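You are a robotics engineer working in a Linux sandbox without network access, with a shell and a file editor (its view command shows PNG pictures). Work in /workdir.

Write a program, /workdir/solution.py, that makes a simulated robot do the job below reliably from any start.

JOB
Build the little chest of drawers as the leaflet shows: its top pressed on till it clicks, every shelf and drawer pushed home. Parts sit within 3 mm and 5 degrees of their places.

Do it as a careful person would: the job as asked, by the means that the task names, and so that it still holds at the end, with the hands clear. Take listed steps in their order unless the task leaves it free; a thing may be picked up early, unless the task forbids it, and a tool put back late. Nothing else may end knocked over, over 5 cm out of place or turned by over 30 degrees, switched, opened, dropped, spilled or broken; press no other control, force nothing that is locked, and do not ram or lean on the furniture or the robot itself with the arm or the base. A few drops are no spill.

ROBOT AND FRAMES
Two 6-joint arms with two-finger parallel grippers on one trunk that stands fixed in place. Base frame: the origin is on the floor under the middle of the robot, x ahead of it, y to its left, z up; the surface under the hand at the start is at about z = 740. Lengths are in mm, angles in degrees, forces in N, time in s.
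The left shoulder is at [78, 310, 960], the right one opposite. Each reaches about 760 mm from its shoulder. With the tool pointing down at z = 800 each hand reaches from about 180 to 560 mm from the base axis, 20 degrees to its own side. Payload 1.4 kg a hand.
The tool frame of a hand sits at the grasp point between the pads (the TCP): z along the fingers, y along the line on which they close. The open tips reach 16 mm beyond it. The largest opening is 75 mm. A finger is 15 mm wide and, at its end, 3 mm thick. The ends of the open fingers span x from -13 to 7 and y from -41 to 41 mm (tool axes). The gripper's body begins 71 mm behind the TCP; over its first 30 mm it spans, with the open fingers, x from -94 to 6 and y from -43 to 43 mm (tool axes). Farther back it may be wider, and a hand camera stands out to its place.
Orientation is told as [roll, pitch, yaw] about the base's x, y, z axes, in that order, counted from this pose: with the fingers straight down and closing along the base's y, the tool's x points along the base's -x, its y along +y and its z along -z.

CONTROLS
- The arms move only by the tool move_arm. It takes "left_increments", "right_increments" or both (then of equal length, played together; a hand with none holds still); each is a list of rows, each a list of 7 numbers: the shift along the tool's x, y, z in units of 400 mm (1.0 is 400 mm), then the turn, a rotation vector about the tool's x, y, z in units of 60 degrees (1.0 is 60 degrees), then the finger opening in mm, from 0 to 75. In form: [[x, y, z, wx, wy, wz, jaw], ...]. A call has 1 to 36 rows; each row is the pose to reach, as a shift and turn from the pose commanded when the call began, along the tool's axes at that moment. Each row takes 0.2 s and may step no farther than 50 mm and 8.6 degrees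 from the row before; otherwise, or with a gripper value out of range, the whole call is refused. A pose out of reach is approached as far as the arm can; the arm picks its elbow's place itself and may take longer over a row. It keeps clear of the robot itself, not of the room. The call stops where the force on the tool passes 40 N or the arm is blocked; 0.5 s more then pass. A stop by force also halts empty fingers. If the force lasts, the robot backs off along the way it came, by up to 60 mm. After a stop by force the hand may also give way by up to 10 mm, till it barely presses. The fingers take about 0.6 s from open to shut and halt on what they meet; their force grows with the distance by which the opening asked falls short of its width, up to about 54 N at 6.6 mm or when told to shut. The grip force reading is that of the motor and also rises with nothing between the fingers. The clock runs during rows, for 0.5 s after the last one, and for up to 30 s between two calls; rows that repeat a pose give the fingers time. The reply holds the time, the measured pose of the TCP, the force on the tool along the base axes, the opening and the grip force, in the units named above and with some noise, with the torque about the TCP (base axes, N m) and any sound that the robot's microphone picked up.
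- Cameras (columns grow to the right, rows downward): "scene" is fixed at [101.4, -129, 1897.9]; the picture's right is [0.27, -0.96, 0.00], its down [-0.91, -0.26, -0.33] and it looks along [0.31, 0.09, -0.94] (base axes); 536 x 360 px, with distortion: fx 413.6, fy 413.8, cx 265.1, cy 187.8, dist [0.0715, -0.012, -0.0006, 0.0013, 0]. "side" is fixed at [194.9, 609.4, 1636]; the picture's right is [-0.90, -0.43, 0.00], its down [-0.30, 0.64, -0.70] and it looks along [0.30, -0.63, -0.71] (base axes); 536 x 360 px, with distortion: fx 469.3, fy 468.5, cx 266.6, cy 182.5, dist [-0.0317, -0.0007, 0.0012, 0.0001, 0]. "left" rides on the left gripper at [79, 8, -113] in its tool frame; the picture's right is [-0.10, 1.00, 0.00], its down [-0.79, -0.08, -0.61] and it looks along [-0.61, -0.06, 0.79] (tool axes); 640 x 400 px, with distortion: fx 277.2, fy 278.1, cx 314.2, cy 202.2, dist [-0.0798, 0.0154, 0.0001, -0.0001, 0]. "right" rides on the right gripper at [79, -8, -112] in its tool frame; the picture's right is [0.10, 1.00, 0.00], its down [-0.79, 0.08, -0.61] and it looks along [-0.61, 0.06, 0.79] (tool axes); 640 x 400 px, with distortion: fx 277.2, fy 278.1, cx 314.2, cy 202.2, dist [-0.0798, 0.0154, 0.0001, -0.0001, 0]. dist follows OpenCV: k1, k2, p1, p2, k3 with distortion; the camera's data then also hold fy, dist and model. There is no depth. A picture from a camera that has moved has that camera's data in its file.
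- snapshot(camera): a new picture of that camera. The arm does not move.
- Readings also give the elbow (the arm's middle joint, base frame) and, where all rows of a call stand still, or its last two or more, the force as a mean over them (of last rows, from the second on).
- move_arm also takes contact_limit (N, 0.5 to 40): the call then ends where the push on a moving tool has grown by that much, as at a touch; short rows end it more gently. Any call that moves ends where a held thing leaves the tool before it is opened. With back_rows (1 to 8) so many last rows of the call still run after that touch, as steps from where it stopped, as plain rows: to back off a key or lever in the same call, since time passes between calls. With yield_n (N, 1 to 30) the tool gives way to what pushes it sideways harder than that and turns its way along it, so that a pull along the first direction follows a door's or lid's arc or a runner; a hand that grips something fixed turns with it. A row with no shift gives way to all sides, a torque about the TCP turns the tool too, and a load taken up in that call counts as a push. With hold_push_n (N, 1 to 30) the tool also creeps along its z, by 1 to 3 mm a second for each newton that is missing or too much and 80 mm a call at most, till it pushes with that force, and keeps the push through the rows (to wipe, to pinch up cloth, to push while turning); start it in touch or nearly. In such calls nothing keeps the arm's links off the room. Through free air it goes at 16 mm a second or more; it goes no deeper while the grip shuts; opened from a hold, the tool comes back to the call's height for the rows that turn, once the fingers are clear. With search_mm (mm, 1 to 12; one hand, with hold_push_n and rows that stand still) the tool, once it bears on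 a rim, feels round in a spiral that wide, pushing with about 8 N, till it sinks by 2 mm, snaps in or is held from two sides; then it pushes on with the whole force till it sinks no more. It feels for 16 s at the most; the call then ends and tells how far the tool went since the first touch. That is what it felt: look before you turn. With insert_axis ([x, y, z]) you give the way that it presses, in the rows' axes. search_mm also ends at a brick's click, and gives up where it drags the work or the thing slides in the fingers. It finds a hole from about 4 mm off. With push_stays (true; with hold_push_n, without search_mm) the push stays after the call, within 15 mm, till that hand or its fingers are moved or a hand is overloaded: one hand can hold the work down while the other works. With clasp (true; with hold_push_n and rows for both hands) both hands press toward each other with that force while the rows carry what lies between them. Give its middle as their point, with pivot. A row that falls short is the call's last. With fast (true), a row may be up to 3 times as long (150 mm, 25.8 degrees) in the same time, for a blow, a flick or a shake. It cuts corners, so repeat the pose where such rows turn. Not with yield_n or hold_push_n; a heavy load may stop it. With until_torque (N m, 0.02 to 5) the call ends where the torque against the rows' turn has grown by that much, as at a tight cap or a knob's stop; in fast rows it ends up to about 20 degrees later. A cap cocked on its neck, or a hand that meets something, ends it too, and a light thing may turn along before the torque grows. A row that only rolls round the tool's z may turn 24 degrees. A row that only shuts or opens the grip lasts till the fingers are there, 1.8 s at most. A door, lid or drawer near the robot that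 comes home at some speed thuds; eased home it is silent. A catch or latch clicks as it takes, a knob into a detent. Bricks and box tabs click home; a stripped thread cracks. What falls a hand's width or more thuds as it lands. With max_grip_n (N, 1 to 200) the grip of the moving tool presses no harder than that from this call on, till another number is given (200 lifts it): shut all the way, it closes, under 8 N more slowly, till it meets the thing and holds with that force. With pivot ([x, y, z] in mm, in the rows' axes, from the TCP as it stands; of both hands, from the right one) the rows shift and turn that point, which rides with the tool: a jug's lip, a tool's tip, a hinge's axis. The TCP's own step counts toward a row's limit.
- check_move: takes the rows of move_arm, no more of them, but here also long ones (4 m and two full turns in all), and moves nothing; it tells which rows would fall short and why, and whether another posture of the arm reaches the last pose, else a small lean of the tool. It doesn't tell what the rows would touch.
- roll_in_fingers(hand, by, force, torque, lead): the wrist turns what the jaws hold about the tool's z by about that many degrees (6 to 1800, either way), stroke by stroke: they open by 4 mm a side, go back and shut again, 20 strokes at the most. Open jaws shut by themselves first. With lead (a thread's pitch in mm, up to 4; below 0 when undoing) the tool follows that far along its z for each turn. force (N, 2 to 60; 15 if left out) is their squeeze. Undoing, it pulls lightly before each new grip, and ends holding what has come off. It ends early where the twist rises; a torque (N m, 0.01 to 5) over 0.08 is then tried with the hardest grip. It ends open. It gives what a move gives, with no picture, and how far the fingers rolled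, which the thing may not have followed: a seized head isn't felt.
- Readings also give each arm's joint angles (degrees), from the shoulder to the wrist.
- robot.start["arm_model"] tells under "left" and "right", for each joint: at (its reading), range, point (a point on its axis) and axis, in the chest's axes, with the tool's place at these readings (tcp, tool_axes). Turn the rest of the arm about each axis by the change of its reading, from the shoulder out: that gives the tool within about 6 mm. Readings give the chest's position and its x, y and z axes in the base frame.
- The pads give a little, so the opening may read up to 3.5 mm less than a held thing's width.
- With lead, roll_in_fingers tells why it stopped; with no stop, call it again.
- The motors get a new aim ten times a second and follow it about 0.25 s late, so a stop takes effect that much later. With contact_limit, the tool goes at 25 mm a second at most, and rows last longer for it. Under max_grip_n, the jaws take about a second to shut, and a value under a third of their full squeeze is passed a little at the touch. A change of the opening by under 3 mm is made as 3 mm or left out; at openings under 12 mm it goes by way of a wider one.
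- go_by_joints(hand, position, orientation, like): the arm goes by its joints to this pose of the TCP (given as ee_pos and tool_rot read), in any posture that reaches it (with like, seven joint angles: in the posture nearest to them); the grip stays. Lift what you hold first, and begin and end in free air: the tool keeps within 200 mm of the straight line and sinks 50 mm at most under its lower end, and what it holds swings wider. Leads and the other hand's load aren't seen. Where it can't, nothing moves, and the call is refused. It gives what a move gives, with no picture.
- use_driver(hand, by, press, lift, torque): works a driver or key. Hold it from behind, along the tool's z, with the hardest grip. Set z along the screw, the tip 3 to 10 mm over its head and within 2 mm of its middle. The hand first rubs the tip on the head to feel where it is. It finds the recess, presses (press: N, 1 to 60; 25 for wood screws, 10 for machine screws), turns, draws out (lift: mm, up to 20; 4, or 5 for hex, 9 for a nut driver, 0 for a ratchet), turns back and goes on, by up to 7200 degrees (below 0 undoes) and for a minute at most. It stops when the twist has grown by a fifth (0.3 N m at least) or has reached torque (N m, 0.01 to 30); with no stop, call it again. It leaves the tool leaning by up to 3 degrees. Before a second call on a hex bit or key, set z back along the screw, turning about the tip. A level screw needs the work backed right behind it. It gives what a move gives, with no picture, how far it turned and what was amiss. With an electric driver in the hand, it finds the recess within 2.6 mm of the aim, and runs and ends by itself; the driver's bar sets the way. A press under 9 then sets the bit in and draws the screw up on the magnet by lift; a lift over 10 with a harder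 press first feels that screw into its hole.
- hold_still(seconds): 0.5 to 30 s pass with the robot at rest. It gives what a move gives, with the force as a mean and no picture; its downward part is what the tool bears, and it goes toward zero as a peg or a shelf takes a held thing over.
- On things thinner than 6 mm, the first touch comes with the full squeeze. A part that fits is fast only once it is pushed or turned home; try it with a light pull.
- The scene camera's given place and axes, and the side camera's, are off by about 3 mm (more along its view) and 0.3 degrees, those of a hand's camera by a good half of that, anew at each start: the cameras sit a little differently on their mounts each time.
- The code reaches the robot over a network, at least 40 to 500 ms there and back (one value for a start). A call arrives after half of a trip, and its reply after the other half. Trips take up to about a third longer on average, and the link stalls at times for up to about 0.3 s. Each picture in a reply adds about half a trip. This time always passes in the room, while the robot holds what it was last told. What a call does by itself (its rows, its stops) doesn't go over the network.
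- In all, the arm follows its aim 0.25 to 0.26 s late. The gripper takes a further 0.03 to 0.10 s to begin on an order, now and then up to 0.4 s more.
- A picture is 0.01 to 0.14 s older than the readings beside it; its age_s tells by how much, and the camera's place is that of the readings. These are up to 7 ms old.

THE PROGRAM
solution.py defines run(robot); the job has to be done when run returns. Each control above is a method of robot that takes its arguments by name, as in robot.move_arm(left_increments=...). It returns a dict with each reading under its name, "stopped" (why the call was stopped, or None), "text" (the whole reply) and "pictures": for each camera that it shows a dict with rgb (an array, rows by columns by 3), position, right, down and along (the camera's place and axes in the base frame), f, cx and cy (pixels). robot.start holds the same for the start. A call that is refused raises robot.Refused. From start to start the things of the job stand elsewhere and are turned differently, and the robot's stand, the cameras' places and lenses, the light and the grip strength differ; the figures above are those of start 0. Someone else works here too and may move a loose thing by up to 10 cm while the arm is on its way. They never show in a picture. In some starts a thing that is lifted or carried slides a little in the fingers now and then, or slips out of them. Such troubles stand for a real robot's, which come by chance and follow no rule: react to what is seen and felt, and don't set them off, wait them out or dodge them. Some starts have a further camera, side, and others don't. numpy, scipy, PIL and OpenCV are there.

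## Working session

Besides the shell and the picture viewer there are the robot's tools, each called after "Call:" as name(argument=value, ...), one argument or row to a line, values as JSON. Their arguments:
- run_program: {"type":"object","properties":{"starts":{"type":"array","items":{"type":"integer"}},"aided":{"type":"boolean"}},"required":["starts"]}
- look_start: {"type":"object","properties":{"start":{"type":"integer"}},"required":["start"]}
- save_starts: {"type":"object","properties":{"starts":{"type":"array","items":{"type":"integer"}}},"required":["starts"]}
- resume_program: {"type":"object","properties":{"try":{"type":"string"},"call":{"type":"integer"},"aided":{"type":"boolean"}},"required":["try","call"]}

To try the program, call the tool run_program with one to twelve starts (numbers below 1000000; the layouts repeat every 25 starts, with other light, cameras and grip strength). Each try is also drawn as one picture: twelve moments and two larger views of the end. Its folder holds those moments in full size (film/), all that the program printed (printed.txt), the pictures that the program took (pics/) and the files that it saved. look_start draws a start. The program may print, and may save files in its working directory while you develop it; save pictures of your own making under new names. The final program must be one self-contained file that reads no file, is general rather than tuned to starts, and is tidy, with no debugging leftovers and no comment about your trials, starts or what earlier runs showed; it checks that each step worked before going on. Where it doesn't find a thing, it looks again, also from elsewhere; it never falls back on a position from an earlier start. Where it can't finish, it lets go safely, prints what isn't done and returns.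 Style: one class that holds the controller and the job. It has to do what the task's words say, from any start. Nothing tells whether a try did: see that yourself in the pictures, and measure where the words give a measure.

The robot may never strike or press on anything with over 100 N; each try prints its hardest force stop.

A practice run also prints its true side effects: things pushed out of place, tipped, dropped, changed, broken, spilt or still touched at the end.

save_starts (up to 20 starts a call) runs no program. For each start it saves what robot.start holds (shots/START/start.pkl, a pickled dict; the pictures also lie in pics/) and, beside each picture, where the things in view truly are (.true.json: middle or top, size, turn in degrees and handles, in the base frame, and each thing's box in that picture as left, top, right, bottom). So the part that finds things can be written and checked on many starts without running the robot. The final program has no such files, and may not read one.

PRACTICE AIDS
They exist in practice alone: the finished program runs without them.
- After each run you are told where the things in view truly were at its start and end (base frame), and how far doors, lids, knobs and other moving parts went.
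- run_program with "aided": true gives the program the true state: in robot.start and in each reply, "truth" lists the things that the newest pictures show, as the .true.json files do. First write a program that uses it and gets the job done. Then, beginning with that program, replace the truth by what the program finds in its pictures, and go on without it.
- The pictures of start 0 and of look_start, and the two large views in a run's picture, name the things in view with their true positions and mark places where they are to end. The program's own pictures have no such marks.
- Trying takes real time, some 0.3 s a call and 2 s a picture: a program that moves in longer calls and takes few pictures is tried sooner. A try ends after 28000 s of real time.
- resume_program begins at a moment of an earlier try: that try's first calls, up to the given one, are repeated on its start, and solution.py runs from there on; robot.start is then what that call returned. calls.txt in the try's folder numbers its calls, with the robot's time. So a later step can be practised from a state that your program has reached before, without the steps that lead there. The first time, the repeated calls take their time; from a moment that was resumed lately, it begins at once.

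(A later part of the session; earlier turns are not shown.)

```bash
cd /workdir && wc -l s/*.py && cat build.sh && cat x.py
```

```text
   444 s/a_geometry.py
   165 s/b_pictures.py
   278 s/c_arms.py
   466 s/d_seeing.py
   125 s/e_paths.py
   430 s/f_hands.py
   192 s/g_job.py
     4 s/h_run.py
  2104 total
#!/bin/bash
# build.sh [dev files...]: core.py = the program; solution.py = core + dev files
cd /workdir; cat s/[a-z]_*.py > core.py; cat core.py "$@" > solution.py
rm -rf tmp/tickets; mkdir -p tmp/tickets; chmod 777 tmp/tickets
def script(b):
    n = ticket() % 6
    b.drops = [['top', 'shelf1', 'b0', 'y1', 'y1'], ['right', 'shelf2'], ['divid', 'r1'], ['left', 'y0', 'y0'], ['shelf0', 'shelf0', 'r0', 'r0'], ['top', 'top', 'shelf3', 'b1', 'b1']][n]
    b.wide = 60 if n in (1, 3) else 12
    b.say('DROPS', b.drops)
    b.build()
```

```bash
cd /workdir && wc -c s/*.py dev.py && cat s/a_geometry.py
```

```text
 22685 s/a_geometry.py
  9258 s/b_pictures.py
 14879 s/c_arms.py
 26572 s/d_seeing.py
  7256 s/e_paths.py
 24227 s/f_hands.py
  9286 s/g_job.py
    50 s/h_run.py
 10389 dev.py
124602 total
"""Builds the little chest of drawers with two arms, guided by the cameras on the hands.

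One Kalman filter holds the pose of every part and the errors of both arms. Each picture updates
it by fitting the edges of the parts' models. Lengths are in mm. A part's frame has x toward the
back of the chest, y to the left and z up. A twist is (shift, rotation vector).
"""
from functools import cache
from itertools import product
from types import SimpleNamespace

import cv2
import numpy as np
from scipy.ndimage import gaussian_filter1d
from scipy.sparse.csgraph import dijkstra
from scipy.spatial import ConvexHull
from scipy.spatial.transform import Rotation

DEG = np.pi / 180
HANDS = ("left", "right")


# ---------------------------------------------------------------- poses

def pose(turn=np.eye(3), place=(0, 0, 0)):
    result = np.eye(4)
    result[:3, :3], result[:3, 3] = turn, place
    return result


def at(x=0, y=0, z=0, yaw=0, pitch=0, roll=0):
    return pose(Rotation.from_euler("xyz", [roll, pitch, yaw], degrees=True).as_matrix(), (x, y, z))


def tool_at(x, y, z, yaw=0, lean=0, roll=0):
    """Tool pose with the fingers down, then leaning forward by lean."""
    return at(x, y, z, yaw, -lean, roll) @ np.diag([-1., 1, -1, 1])


def about(point, x=0, y=0, z=0, **angles):
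    """A turn about a point, and a shift."""
    return at(*np.add(point, (x, y, z)), **angles) @ at(*np.negative(point))


def inv(frame):
    return pose(frame[:3, :3].T, -frame[:3, :3].T @ frame[:3, 3])


def apply(frame, points):
    return np.asarray(points, float) @ frame[:3, :3].T + frame[:3, 3]


def twisted(twist):
    return pose(cv2.Rodrigues(np.asarray(twist[3:], float))[0], twist[:3])


def rotvec(turn):
    return Rotation.from_matrix(turn).as_rotvec()


def skew(v):
    return np.array([[0, -v[2], v[1]], [v[2], 0, -v[0]], [-v[1], v[0], 0]])


def adjoint(frame):
    turn = frame[:3, :3]
    return np.block([[turn, skew(frame[:3, 3]) @ turn], [np.zeros((3, 3)), turn]])


def unit(v):
    return v / np.maximum(np.linalg.norm(v, axis=-1, keepdims=True), 1e-9)


def wrap(angle):
    return (angle + 180) % 360 - 180


def heading(frame):
    return np.arctan2(frame[1, 0], frame[0, 0]) / DEG


def apart(a, b):
    """Distance in mm and angle in degrees between two poses."""
    return np.linalg.norm(a[:3, 3] - b[:3, 3]), np.linalg.norm(rotvec(a[:3, :3].T @ b[:3, :3])) / DEG


def between(a, b, share):
    turn = rotvec(a[:3, :3].T @ b[:3, :3])
    return pose(a[:3, :3] @ cv2.Rodrigues(turn * share)[0], a[:3, 3] + share * (b[:3, 3] - a[:3, 3]))


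def eased(count):
    """Shares of a way, for rows that start and end gently."""
    shares = np.arange(1, count + 1) / count
    return shares - np.sin(2 * np.pi * shares) / (8 * np.pi)


def jostled(frames, shift, turn, random):
    """Each pose shifted and turned at random, by about so many mm and degrees along the base's axes."""
    result, size = frames.copy(), random.uniform(.3, 1.3, (len(frames), 1))
    turns = Rotation.from_rotvec(size * random.normal(0, turn, (len(frames), 3)), degrees=True)
    result[:, :3, :3] = turns.as_matrix() @ frames[:, :3, :3]
    result[:, :3, 3] += size * random.normal(0, shift, (len(frames), 3))
    return result


def root(covariance):
    values, vectors = np.linalg.eigh(covariance)
    return vectors * np.sqrt(np.maximum(values, 0))


# ---------------------------------------------------------------- shapes

def box(x0, x1, y0, y1, z0, z1):
    return np.array(list(product((x0, x1), (y0, y1), (z0, z1))), float)


def make_shape(pieces, plain=()):
    """A union of convex pieces. The plain pieces hide things but give no edges to fit."""
    planes, lines = [], []
    for number, corners in enumerate([*pieces, *plain]):
        faces = np.unique(ConvexHull(corners).equations.round(6), axis=0)
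        planes.append(faces)
        touch = np.abs(corners @ faces[:, :3].T + faces[:, 3]) < 1e-3
        if number < len(pieces):
            lines += [(corners[i], corners[j]) for i in range(len(corners)) for j in range(i)
                      if (touch[i] & touch[j]).sum() >= 2]
    most = max(map(len, planes))
    corners = np.vstack([*pieces, *plain])
    shape = SimpleNamespace(low=corners.min(0), high=corners.max(0), corners=corners,
                            planes=np.array([np.vstack([f] + [f[:1]] * (most - len(f))) for f in planes]))
    shape.edges = outer_edges(shape, lines)
    return shape


def outside(shape, points):
    """How far points lie outside a shape (a lower bound); below zero inside it."""
    normals = shape.planes[..., :3].reshape(-1, 3)
    depth = (points @ normals.T).reshape(points.shape[:-1] + shape.planes.shape[:2]) + shape.planes[..., 3]
    return depth.max(-1).min(-1)


def outer_edges(shape, lines):
    """Of the pieces' edges, the stretches that are creases of the whole shape."""
    angles = (np.arange(24) + .37) * np.pi / 12
    found = {}
    for a, b in lines:
        along = unit(b - a)
        along = along * np.sign(along[np.argmax(np.abs(along))])
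        foot = a - (a @ along) * along
        across = unit(np.cross(along, np.eye(3)[np.argmin(np.abs(along))]))
        ring = .2 * (np.outer(np.cos(angles), across) + np.outer(np.sin(angles), np.cross(along, across)))
        cuts = np.unique(np.clip(shape.corners @ along, *sorted((a @ along, b @ along))).round(3))
        filled = (outside(shape, foot + ((cuts[1:] + cuts[:-1]) / 2)[:, None, None] * along + ring) < 0).sum(1)
        spans = found.setdefault(tuple(np.r_[along, foot].round(2)), (along, foot, []))[2]
        spans += [(s, e) for s, e, count in zip(cuts, cuts[1:], filled) if count % 12]
    edges = []
    for along, foot, spans in found.values():
        joined = []
        for start, end in sorted(spans):
            if joined and start < joined[-1][1] + .01:
                joined[-1][1] = max(end, joined[-1][1])
            else:
                joined.append([start, end])
        edges += [(foot + s * along, foot + e * along) for s, e in joined if e - s > 2.4]
    return np.array(edges).reshape(-1, 2, 3)


def first_hit(shape, origin, rays, grow):
    """Where each ray origin + t * ray enters the shape; infinite where it misses."""
    result = np.full(len(rays), np.inf)
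    with np.errstate(divide="ignore", invalid="ignore"):
        t0, t1 = (shape.low - grow - origin) / rays, (shape.high + grow - origin) / rays
        near = np.flatnonzero(np.minimum(t0, t1).max(1) < np.maximum(t0, t1).min(1))
        if len(near):
            normals = shape.planes[..., :3]
            slope = (rays[near] @ normals.reshape(-1, 3).T).reshape(len(near), *normals.shape[:2])
            t = -(normals @ origin + shape.planes[..., 3] - grow) / slope
            enter, leave = np.where(slope < 0, t, -np.inf).max(2), np.where(slope >= 0, t, np.inf).min(2)
            result[near] = np.where((enter < leave) & (leave > 0), enter, np.inf).min(1)
    return result


# ---------------------------------------------------------------- the kit

PITCH = 66.          # from the divider's middle to a side's
PLINTH_HEIGHT = 24.
PANEL_HEIGHT = 130.6  # between the shoulders
GROOVES = (39.2, 84.7)
GROOVE_WIDTH, GROOVE_DEPTH = 7.2, 3.8
BACK_GROOVE = (58., 65.2)
BOARD_TOP = 749.
RACK_HEIGHT, RAIL_HEIGHT = 22., 9.


def mortised(half_x, z0, z1):
    ys = [-84, *[y + side * 6.4 for y in (-PITCH, 0, PITCH) for side in (-1, 1)], 84]
    webs = [box(-32.5, 32.5, y0, y1, z0, z1) for y0, y1 in zip(ys[::2], ys[1::2])]
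    return [box(-half_x, -32.5, -84, 84, z0, z1), box(32.5, half_x, -84, 84, z0, z1), *webs]


def panel(left, right):
    """An upright, its origin at the lower shoulder; left and right tell which faces have grooves."""
    thick = (-5.75, 5.75)  # as the rounded edges look
    thin = (thick[0] + GROOVE_DEPTH * right, thick[1] - GROOVE_DEPTH * left)
    zs = [0, *[z + w for z in GROOVES for w in (0, GROOVE_WIDTH)], PANEL_HEIGHT]
    pieces = [box(-57.8, BACK_GROOVE[0], *(thin if i % 2 else thick), zs[i], zs[i + 1]) for i in range(5)]
    if left != right:
        pieces += [box(*BACK_GROOVE, *thin, 0, PANEL_HEIGHT), box(BACK_GROOVE[1], 69.8, *thick, 0, PANEL_HEIGHT)]
    top = PANEL_HEIGHT + 12.8
    return pieces + [np.vstack([box(-32, 32, *thick, -17, 0), box(-30, 30, -4, 4, -20, -20)[::2]]),
                     np.vstack([box(-32, 32, *thick, PANEL_HEIGHT, top - 6.5), box(-29, 29, -3, 3, top, top)[::2]])]


def peg(x0, x1, radius, z):
    return np.array([(x, radius * np.cos(a), z + radius * np.sin(a))
                     for x in (x0, x1) for a in np.arange(8) * np.pi / 4])


SHAPES = {
    "board": make_shape([box(-170, 170, -440, 440, -9, 0), box(12.3, 160, 271.5, 436.5, 0, RACK_HEIGHT),
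                         *[box(x - 5, x + 5, 105, 436.5, 0, RAIL_HEIGHT) for x in (-125, -55)]]),
    "plinth": make_shape([*mortised(74, 3, PLINTH_HEIGHT), box(-74, 74, -84, 84, 0, 3)]),
    "top": make_shape([*mortised(70, 0, 12), box(-7.8, 7.8, -47, 47, 31.5, 43.4),
                       *[box(-7, 7, y - 5, y + 5, 12, 31.5) for y in (-36, 36)]]),
    "left side": make_shape(panel(False, True)),
    "divider": make_shape(panel(True, True)),
    "right side": make_shape(panel(True, False)),
    "back": make_shape([box(-3, 3, -63.5, 63.5, 0, 130)]),
    "shelf": make_shape([box(-58, 58, -30, 30, 0, 6)]),
    "drawer": make_shape([box(-57.3, 57.3, -26, 26, 0, 4), *[box(-57.3, 57.3, *y, 4, 38) for y in ((-26, -22.5), (22.5, 26))],
                          box(-57.3, -50.3, -22.5, 22.5, 4, 38), box(53.2, 57.3, -22.5, 22.5, 4, 38)],
                         [peg(-65, -57, 4, 19), peg(-73, -65, 8, 19)]),
}
DRAWER_BOX = make_shape([], [box(-57, 57, -26, 26, 0, 38)])
KNOB = np.array([(x, 8 * np.cos(a), 19 + 8 * np.sin(a)) for x in (-72.5, -65.5) for a in np.arange(12) * np.pi / 6])
# Beside the board the hands keep out of the leaflet behind it and the boxes to its right.
SURROUNDINGS = make_shape([], [np.vstack([box(205, 600, -300, 380, -9, -9), box(340, 600, -300, 380, 380, 380)]),
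                               box(-300, 400, -900, -580, -9, 70)])
RACK_SLOTS = {"right side": at(85, 290, RACK_HEIGHT), "divider": at(85, 334, RACK_HEIGHT),
              "left side": at(85, 378, RACK_HEIGHT), "back": at(85, 417, 6, 90)}
WEIGHTS = {"plinth": 3.5, "top": 1.9, "left side": 1.4, "right side": 1.4, "divider": 1.25, "back": .65, "shelf": .25,
           "drawer": .45}
HANDLE_SPOTS = {"plinth": box(-4, 4, -33, 33, PLINTH_HEIGHT, PLINTH_HEIGHT), "top": box(-3, 3, -33, 33, 43.4, 43.4)}
UPRIGHTS = ("right side", "divider", "left side")
FACING = {"top": -70, "shelf": -20, "back": 90}  # the headings at which these symmetric parts are best regarded
FACE_HEIGHT = {"board": 0, "plinth": PLINTH_HEIGHT, "top": 12, "shelf": 6, "drawer": 38}

# Places over the board (x, y, z, yaw, lean, roll) from which each hand looks at it.
TOURS = {
    "left": [(-150, 280, 250, -5, 10, 0), (-130, 390, 200, -45, 30, 0), (-80, 270, 250, -80, 15, 12),
             (-130, 240, 140, -40, 45, 15), (-160, 170, 160, 30, 20, -12), (-30, 170, 230, -20, 35, -10),
             (-120, 150, 150, -65, 25, -10)],
    "right": [(-140, -100, 250, 10, 10, 0), (-130, -300, 190, 45, 25, 0), (-40, -280, 200, -45, 5, 10),
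              (-30, -220, 170, 0, 12, -10), (-140, 0, 160, -45, 12, 0), (-110, 60, 170, 15, 35, 12),
              (-20, -30, 230, 70, 30, -12)],
}


def grips(opening, width, tools, worth=1):
    """Tool poses in a part's frame, the better ones first, with the jaws' opening and the width that they shut on."""
    return [SimpleNamespace(tool=tool, opening=opening, width=width, worth=worth) for tool in tools]


TOP_GRIPS = grips(40, 16, [tool_at(0, 0, 39, yaw, lean) for lean in (15, 25, 35, 45, 0) for yaw in (90, -90)])
PLINTH_GRIPS = grips(60, 53, [tool_at(0, y, PLINTH_HEIGHT + 3, yaw, lean)
                              for lean in (10, 0, 20) for y in (-33, 33) for yaw in (0, 180)])
UPRIGHT_GRIPS = grips(32, 12, [tool_at(-46, 0, 70, 0, lean) for lean in (50, 45, 55)])
BACK_GRIPS = grips(40, 6, [tool_at(0, -35, 122, 90, lean) for lean in (64, 60, 68)])
# The hand that fits a part, and its grips for that.
FITTING_GRIPS = {"top": ("right", TOP_GRIPS), "back": ("right", BACK_GRIPS),
                 **dict.fromkeys(UPRIGHTS, ("left", UPRIGHT_GRIPS)),
                 "shelf": ("left", grips(74, 60, [tool_at(-55, 0, 12.2, 0, lean) for lean in (32, 26, 20)])),
                 "drawer": ("left", grips(72, 52, [tool_at(-47, 0, 28, 0, lean) for lean in (42, 35, 28)]))}
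MOVING_GRIPS = {
    "top": TOP_GRIPS,
    "back": grips(30, 6, [tool_at(0, 52, 65, -90, lean) for lean in (55, 50, 60)]),
    "shelf": grips(74, 60, [tool_at(x, 0, 14, yaw, lean) for lean in (5, 20) for x in (-10, 0) for yaw in (0, 180)]),
    "drawer": [*grips(72, 52, [at(yaw=yaw) @ tool_at(x, 0, 31, 0, lean)
                               for x in (0, -30, 30) for lean in (10, 25, 40, -5) for yaw in (0, 180)]),
               *grips(28, 3.5, [tool_at(x, y, 35, yaw, lean)
                                for x in (0, -25, 25) for y in (-24.2, 24.2) for lean in (10, 25) for yaw in (0, 180)]),
               *grips(30, 4, [tool_at(55.2, 0, 36, yaw, lean) for lean in (10, 25, 40) for yaw in (90, -90)])],
}
# Where else a part may be pinched: the axis and width, the jaws' opening, how far the tips reach past, and the points.
PINCHES = {
    "top": [("z", 12, 36, 14, [*product((-58, 58), (-40, 0, 40), [6]), *product((-45, 45), (-72, 72), [6])])],
    "back": [("x", 6, 30, 12, [*product([0], (-52, 52), (12, 65, 118)), (0, 0, 12), (0, 0, 118)])],
    **dict.fromkeys(UPRIGHTS, [("x", 64, 75, 6, [(0, 0, -11), (0, 0, 141)]),
                               ("y", 12, 36, 12, [*product((-44, 44), [0], (16, 65, 114)), (0, 0, 0), (0, 0, 126)])]),
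    "shelf": [("y", 60, 74, 3.5, [*product((-45, -20, 0, 20, 45), [0], [3])]),
              ("z", 6, 30, 12, [(-46, 0, 3), (46, 0, 3), (0, -18, 3), (0, 18, 3)])],
    "drawer": [("y", 52, 72, 10, [*product((-40, 0, 40), [0], (12, 26))]),
               ("z", 38, 60, 14, [*product((-35, 0, 35), (-24, 24), [19])]),
               ("x", 4, 30, 8, [*product([55.2], (-6, 6), [30])])],
}
# Places on the board where a part may be laid to be gripped anew.
STAGES = {**{kind: [slot] for kind, slot in RACK_SLOTS.items()},
          "top": [at(-90, v, RAIL_HEIGHT + 6, -90) for v in (271, 228, 185, 160)],
          "shelf": [at(36, v, RACK_HEIGHT) for v in (312, 356, 398)],
          "drawer": [at(u, v, RAIL_HEIGHT, yaw) for u, yaw in ((-90, -35), (-80, -45), (-90, 35), (-90, 145), (-90, 215))
                     for v in range(165, 380, 40)]}
SPARE_PLACES = [at(u, v, 0, yaw) for v in range(260, -380, -60) for u in (-80, 0, 80) for yaw in range(-180, 180, 45)]


def entry(way, standoff, tips, goal, within, fits, sway, stops, wiggle=None):
    """How a part goes into its seat, all in the seat's frame.

    The stops are poses with the rows to each. The part is looked over at a standoff from the first stop,
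    and then its first tip is lined up at that stop to within so many mm.
    The part has entered once all tips lie where the goal puts them, but for the mm of fits. A part with a
    wiggle is then fed on as far as the hand has room. Sway and wiggle hold x, y, z and yaw.
    """
    return SimpleNamespace(way=np.array(way, float), standoff=standoff, tips=tips, goal=goal, within=within, fits=fits,
                           sway=sway, stops=stops, wiggle=wiggle)


def back_stop(x, y, z, roll):
    return about((0, 63.5, 0), x, y, z, roll=roll)


def upright_stop(x, z, pitch):
    return about((30, 0, -20), x, 0, z, pitch=pitch)


def shelf_stop(x, y, yaw):
    return about((58, 30, 3), x, y, yaw=yaw)


def drawer_entry(before, at_edge, after, pitch):
    """The heights lay the drawer against the plinth, the shelf under it or the top."""
    stops = [(-137, -4, before, 1, 1), (-122, -4, before, 1, 5), (-119, -4, at_edge, 1, 4), (-108.5, -4, at_edge, 1, 7),
             (-107, 3, after, 1, 9), (-104, 2.5, after, .4, 7), (-98, 0, 0, 0, 4)]
    return entry((1, 0, 0), (-22, 0, 15), [(57, 0, 0)], at(-98), (3, 1.5, 1.5), (8, 3, 3), (0, 1, 1, 0),
                 [(about((57, 26, 0), x, y, z, yaw=-8 * tilt, pitch=pitch * tilt), rows) for x, y, z, tilt, rows in stops],
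                 (0, 0, 0, 0))


# The arms are too soft to hit a slot blindly. So one corner leads, is laid against a wall, and the rest follows.
UPRIGHT_ENTRY = entry((0, 0, -1), (0, 0, 70), [(30, 0, -20), (-30, 0, -20)], at(z=6), (4, 1.3, 2.5), (2.5, 2.5, 11.8),
                      (0, 1.8, 0, .8),
                      [(upright_stop(-12, 24, 5), 1), (upright_stop(-12, 20, 5), 3), (upright_stop(-12, 14.5, 5), 9),
                       (upright_stop(0, 13, 4), 8), (upright_stop(0, 11, 0), 6), (at(-3, 0, 6), 5)])
TOP_ENTRY = entry((0, 0, -1), (0, 0, 22), [(0, 0, 0)], at(), (1.5, 1.5, 3), (2.5, 2.5, 7), (1.5, 1.5, 0, 0),
                  [(at(z=18), 1), (at(z=13), 3), (at(0, -2, 6), 14), (at(0, -3, -3), 5)])
BACK_ENTRY = entry((0, 0, -1), (0, 0, 22), [(0, 63, 0), (0, -63, 0)], at(-1, 0, 105), (1.2, 2, 3), (3.5, 4, 12), (2.5, 0, 0, 0),
                   [(back_stop(2.5, -9, 135, -10), 1), (back_stop(2.5, -9, 115, -10), 8), (back_stop(-1.5, -9, 115, -10), 4),
                    (back_stop(-1, -1.5, 115, -10), 12), (back_stop(-1, 2, 113, -5), 8), (at(-.5, 1.5, 111), 6),
                    (at(-.5, -1.5, 109), 10), (at(-1, 0, 105), 6)], (2, 0, 0, 1.2))
SHELF_ENTRY = entry((1, 0, 0), (-22, 0, 10), [(58, 0, 3)], at(-99), (3, 1.5, 1.5), (8, 2.5, 2.5), (0, 0, 2.5, 0),
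                    [(shelf_stop(-122, -8, -10), 1), (shelf_stop(-109, -8, -10), 5), (shelf_stop(-108.5, 3, -10), 14),
                     (shelf_stop(-106, 3, -5), 6), (at(-103, 1.5), 8), (at(-99), 3)], (0, 0, 0, 0))
DRAWER_ENTRIES = {"blue": drawer_entry(4, -2, -2, 2), "yellow": drawer_entry(4, 4, -2.5, -8),
                  "red": drawer_entry(-3, 3.5, 2, -4)}
DRAWER_FLOORS = {"blue": 0, "yellow": GROOVES[0] + 6, "red": GROOVES[1] + 6}
BACK_SEAT, TOP_SEAT = at(np.mean(BACK_GROOVE), 0, PLINTH_HEIGHT), at(z=PLINTH_HEIGHT + PANEL_HEIGHT)
WORK_POSES = {  # in the chest's frame
    "left": [*[tool_at(-46, y, z, 0, 50) for y in (-66, 66) for z in (94, 134)],
             *[tool_at(x, y, z, 0, lean) for x in (-72, -170) for y in (-33, 33) for z, lean in ((48, 62), (122, 72))],
             *[tool_at(x, y, z, 0, 35) for x in (-105, -190) for y in (-33, 33) for z in (52, 144)]],
    "right": [BACK_SEAT @ at(z=22) @ BACK_ENTRY.stops[0][0] @ BACK_GRIPS[0].tool, tool_at(0, 0, 217, 90, 45)],
}


def pusher(kind, seat):
    """The tool's pose, seen from a shelf or drawer, with the fingertips on its front and the hand clear of the top."""
    high = seat[2, 3] > 100
    height = 3 if kind == "shelf" else 9 if high else 25
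    return tool_at(-SHAPES[kind].high[0], 0, height, 0, 72 if high else 62) @ at(8, 0, -16)


# The hand in its tool frame; a finger's y counts from its pad.
EYE, GAZE = np.array([79, 0, -113]), np.array([-.31, 0, .95])  # the camera and its freest line of sight
FINGER = make_shape([], [np.array([[8, 0, 15], [-8, 0, 16], [-52, 0, -46], [-92, 0, -68], [12, 0, -75], [8, 3.5, 15],
                                   [-8, 3.5, 16], [7, 14.5, -29], [7, 24, -52], [7, 25, -70], [-60, 25, -70.]])])
FINGER_EDGE = np.vstack([np.linspace((8, 0, 15), (-8, 0, 16), 20), np.linspace((-8, 0, 16), (-20, 0, -1), 20)])
PALM_BOXES = [(-98, 12, -49, 49, -125, -63), (-82, -6, -38, 38, -215, -125), (-10, 96, -23, 23, -133, -97)]  # with margins
PALM = make_shape([], [box(*sides) for sides in PALM_BOXES])
HAND_BODY = make_shape([], [box(-94, 10, -46, 46, -125, -66), box(-80, -8, -36, 36, -215, -125)])
LINK = make_shape([], [box(-45, 45, -45, 45, -45, 45)])


def finger_frames(gap):
    return [at(y=gap / 2), at(y=-gap / 2) @ np.diag([1., -1, 1, 1])]


def skin(shape, spacing):
    """Points spread over the edges and faces of a shape's pieces."""
    a, b = np.triu_indices(len(shape.corners), 1)
    share = np.linspace(0, 1, 25)[:, None, None]
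    points = (shape.corners[a] * share + shape.corners[b] * (1 - share)).reshape(-1, 3)
    points = np.vstack([shape.corners, points[np.abs(outside(shape, points)) < .01]])
    _, first = np.unique((points / spacing).round(), axis=0, return_index=True)
    return np.unique(np.vstack([shape.corners, points[first]]), axis=0)


def lattice(sides, spacing):
    return np.array(list(product(*[np.linspace(a, b, int((b - a) / spacing) + 2) for a, b in zip(sides[::2], sides[1::2])])))


FINGER_SKIN, PALM_SKIN = skin(FINGER, 9), np.vstack([lattice(sides, 14) for sides in PALM_BOXES])
PALM_SKIN = PALM_SKIN[outside(PALM, PALM_SKIN) > -.01]
SKINS = {kind: skin(shape, 25) for kind, shape in SHAPES.items()}
RESTS = np.array([at(), at(roll=180), at(roll=90), at(roll=-90), at(pitch=90), at(pitch=-90)])  # each face down in turn
FLIPS = np.array([at(), at(yaw=180), at(roll=180), at(pitch=180)])


def middle(kind):
    return (SHAPES[kind].edges.min((0, 1)) + SHAPES[kind].edges.max((0, 1))) / 2


def holder(thing):
    return thing.parent if hasattr(thing.parent, "hand") else None


def backed_off(kind, tools, way):
    """Gripping poses, drawn back: upward where the fingers reach down beside a part on the board, else along the fingers."""
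    upward = (kind in FACE_HEIGHT) & (np.abs(tools[..., 2, 1]) < .3) & (tools[..., 2, 2] < -.6) & (tools[..., 2, 3] < 840)
    return np.where(upward[..., None, None], at(z=way) @ tools, tools @ at(z=-way))


def hand_points(gap):
    return np.vstack([apply(frame, FINGER_SKIN) for frame in finger_frames(gap)] + [PALM_SKIN])


def hands_apart(tool, opening, grip):
    """The room between a hand that holds a part and another one that comes for it with a grip."""
    points = np.vstack([apply(inv(tool) @ grip.tool @ at(z=-way), hand_points(grip.opening)) for way in (0, 30)])
    fingers = [outside(FINGER, apply(inv(frame), points)).min() for frame in finger_frames(opening)]
    return min(outside(PALM, points).min(), *fingers)


@cache
def all_grips(kind):
    """The usual grips for moving a part, and pinches from all sides from which the hand has room."""
    found = list(MOVING_GRIPS.get(kind, []))
    for axis, width, opening, past, points in PINCHES[kind]:
        turned = {"x": at(yaw=90), "y": at(), "z": at(roll=90)}[axis]
        swept = np.vstack([hand_points(opening) - (0, 0, way) for way in (0, 15)])
        tools = [at(*point) @ turned @ tool_at(0, 0, 0, yaw, lean) @ at(z=past - 16)
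                 for point in points for yaw in (0, 180) for lean in range(-180, 180, 15)]
        found += grips(opening, width, [tool for tool in tools if outside(SHAPES[kind], apply(tool, swept)).min() > 1.5], .4)
    return found
```

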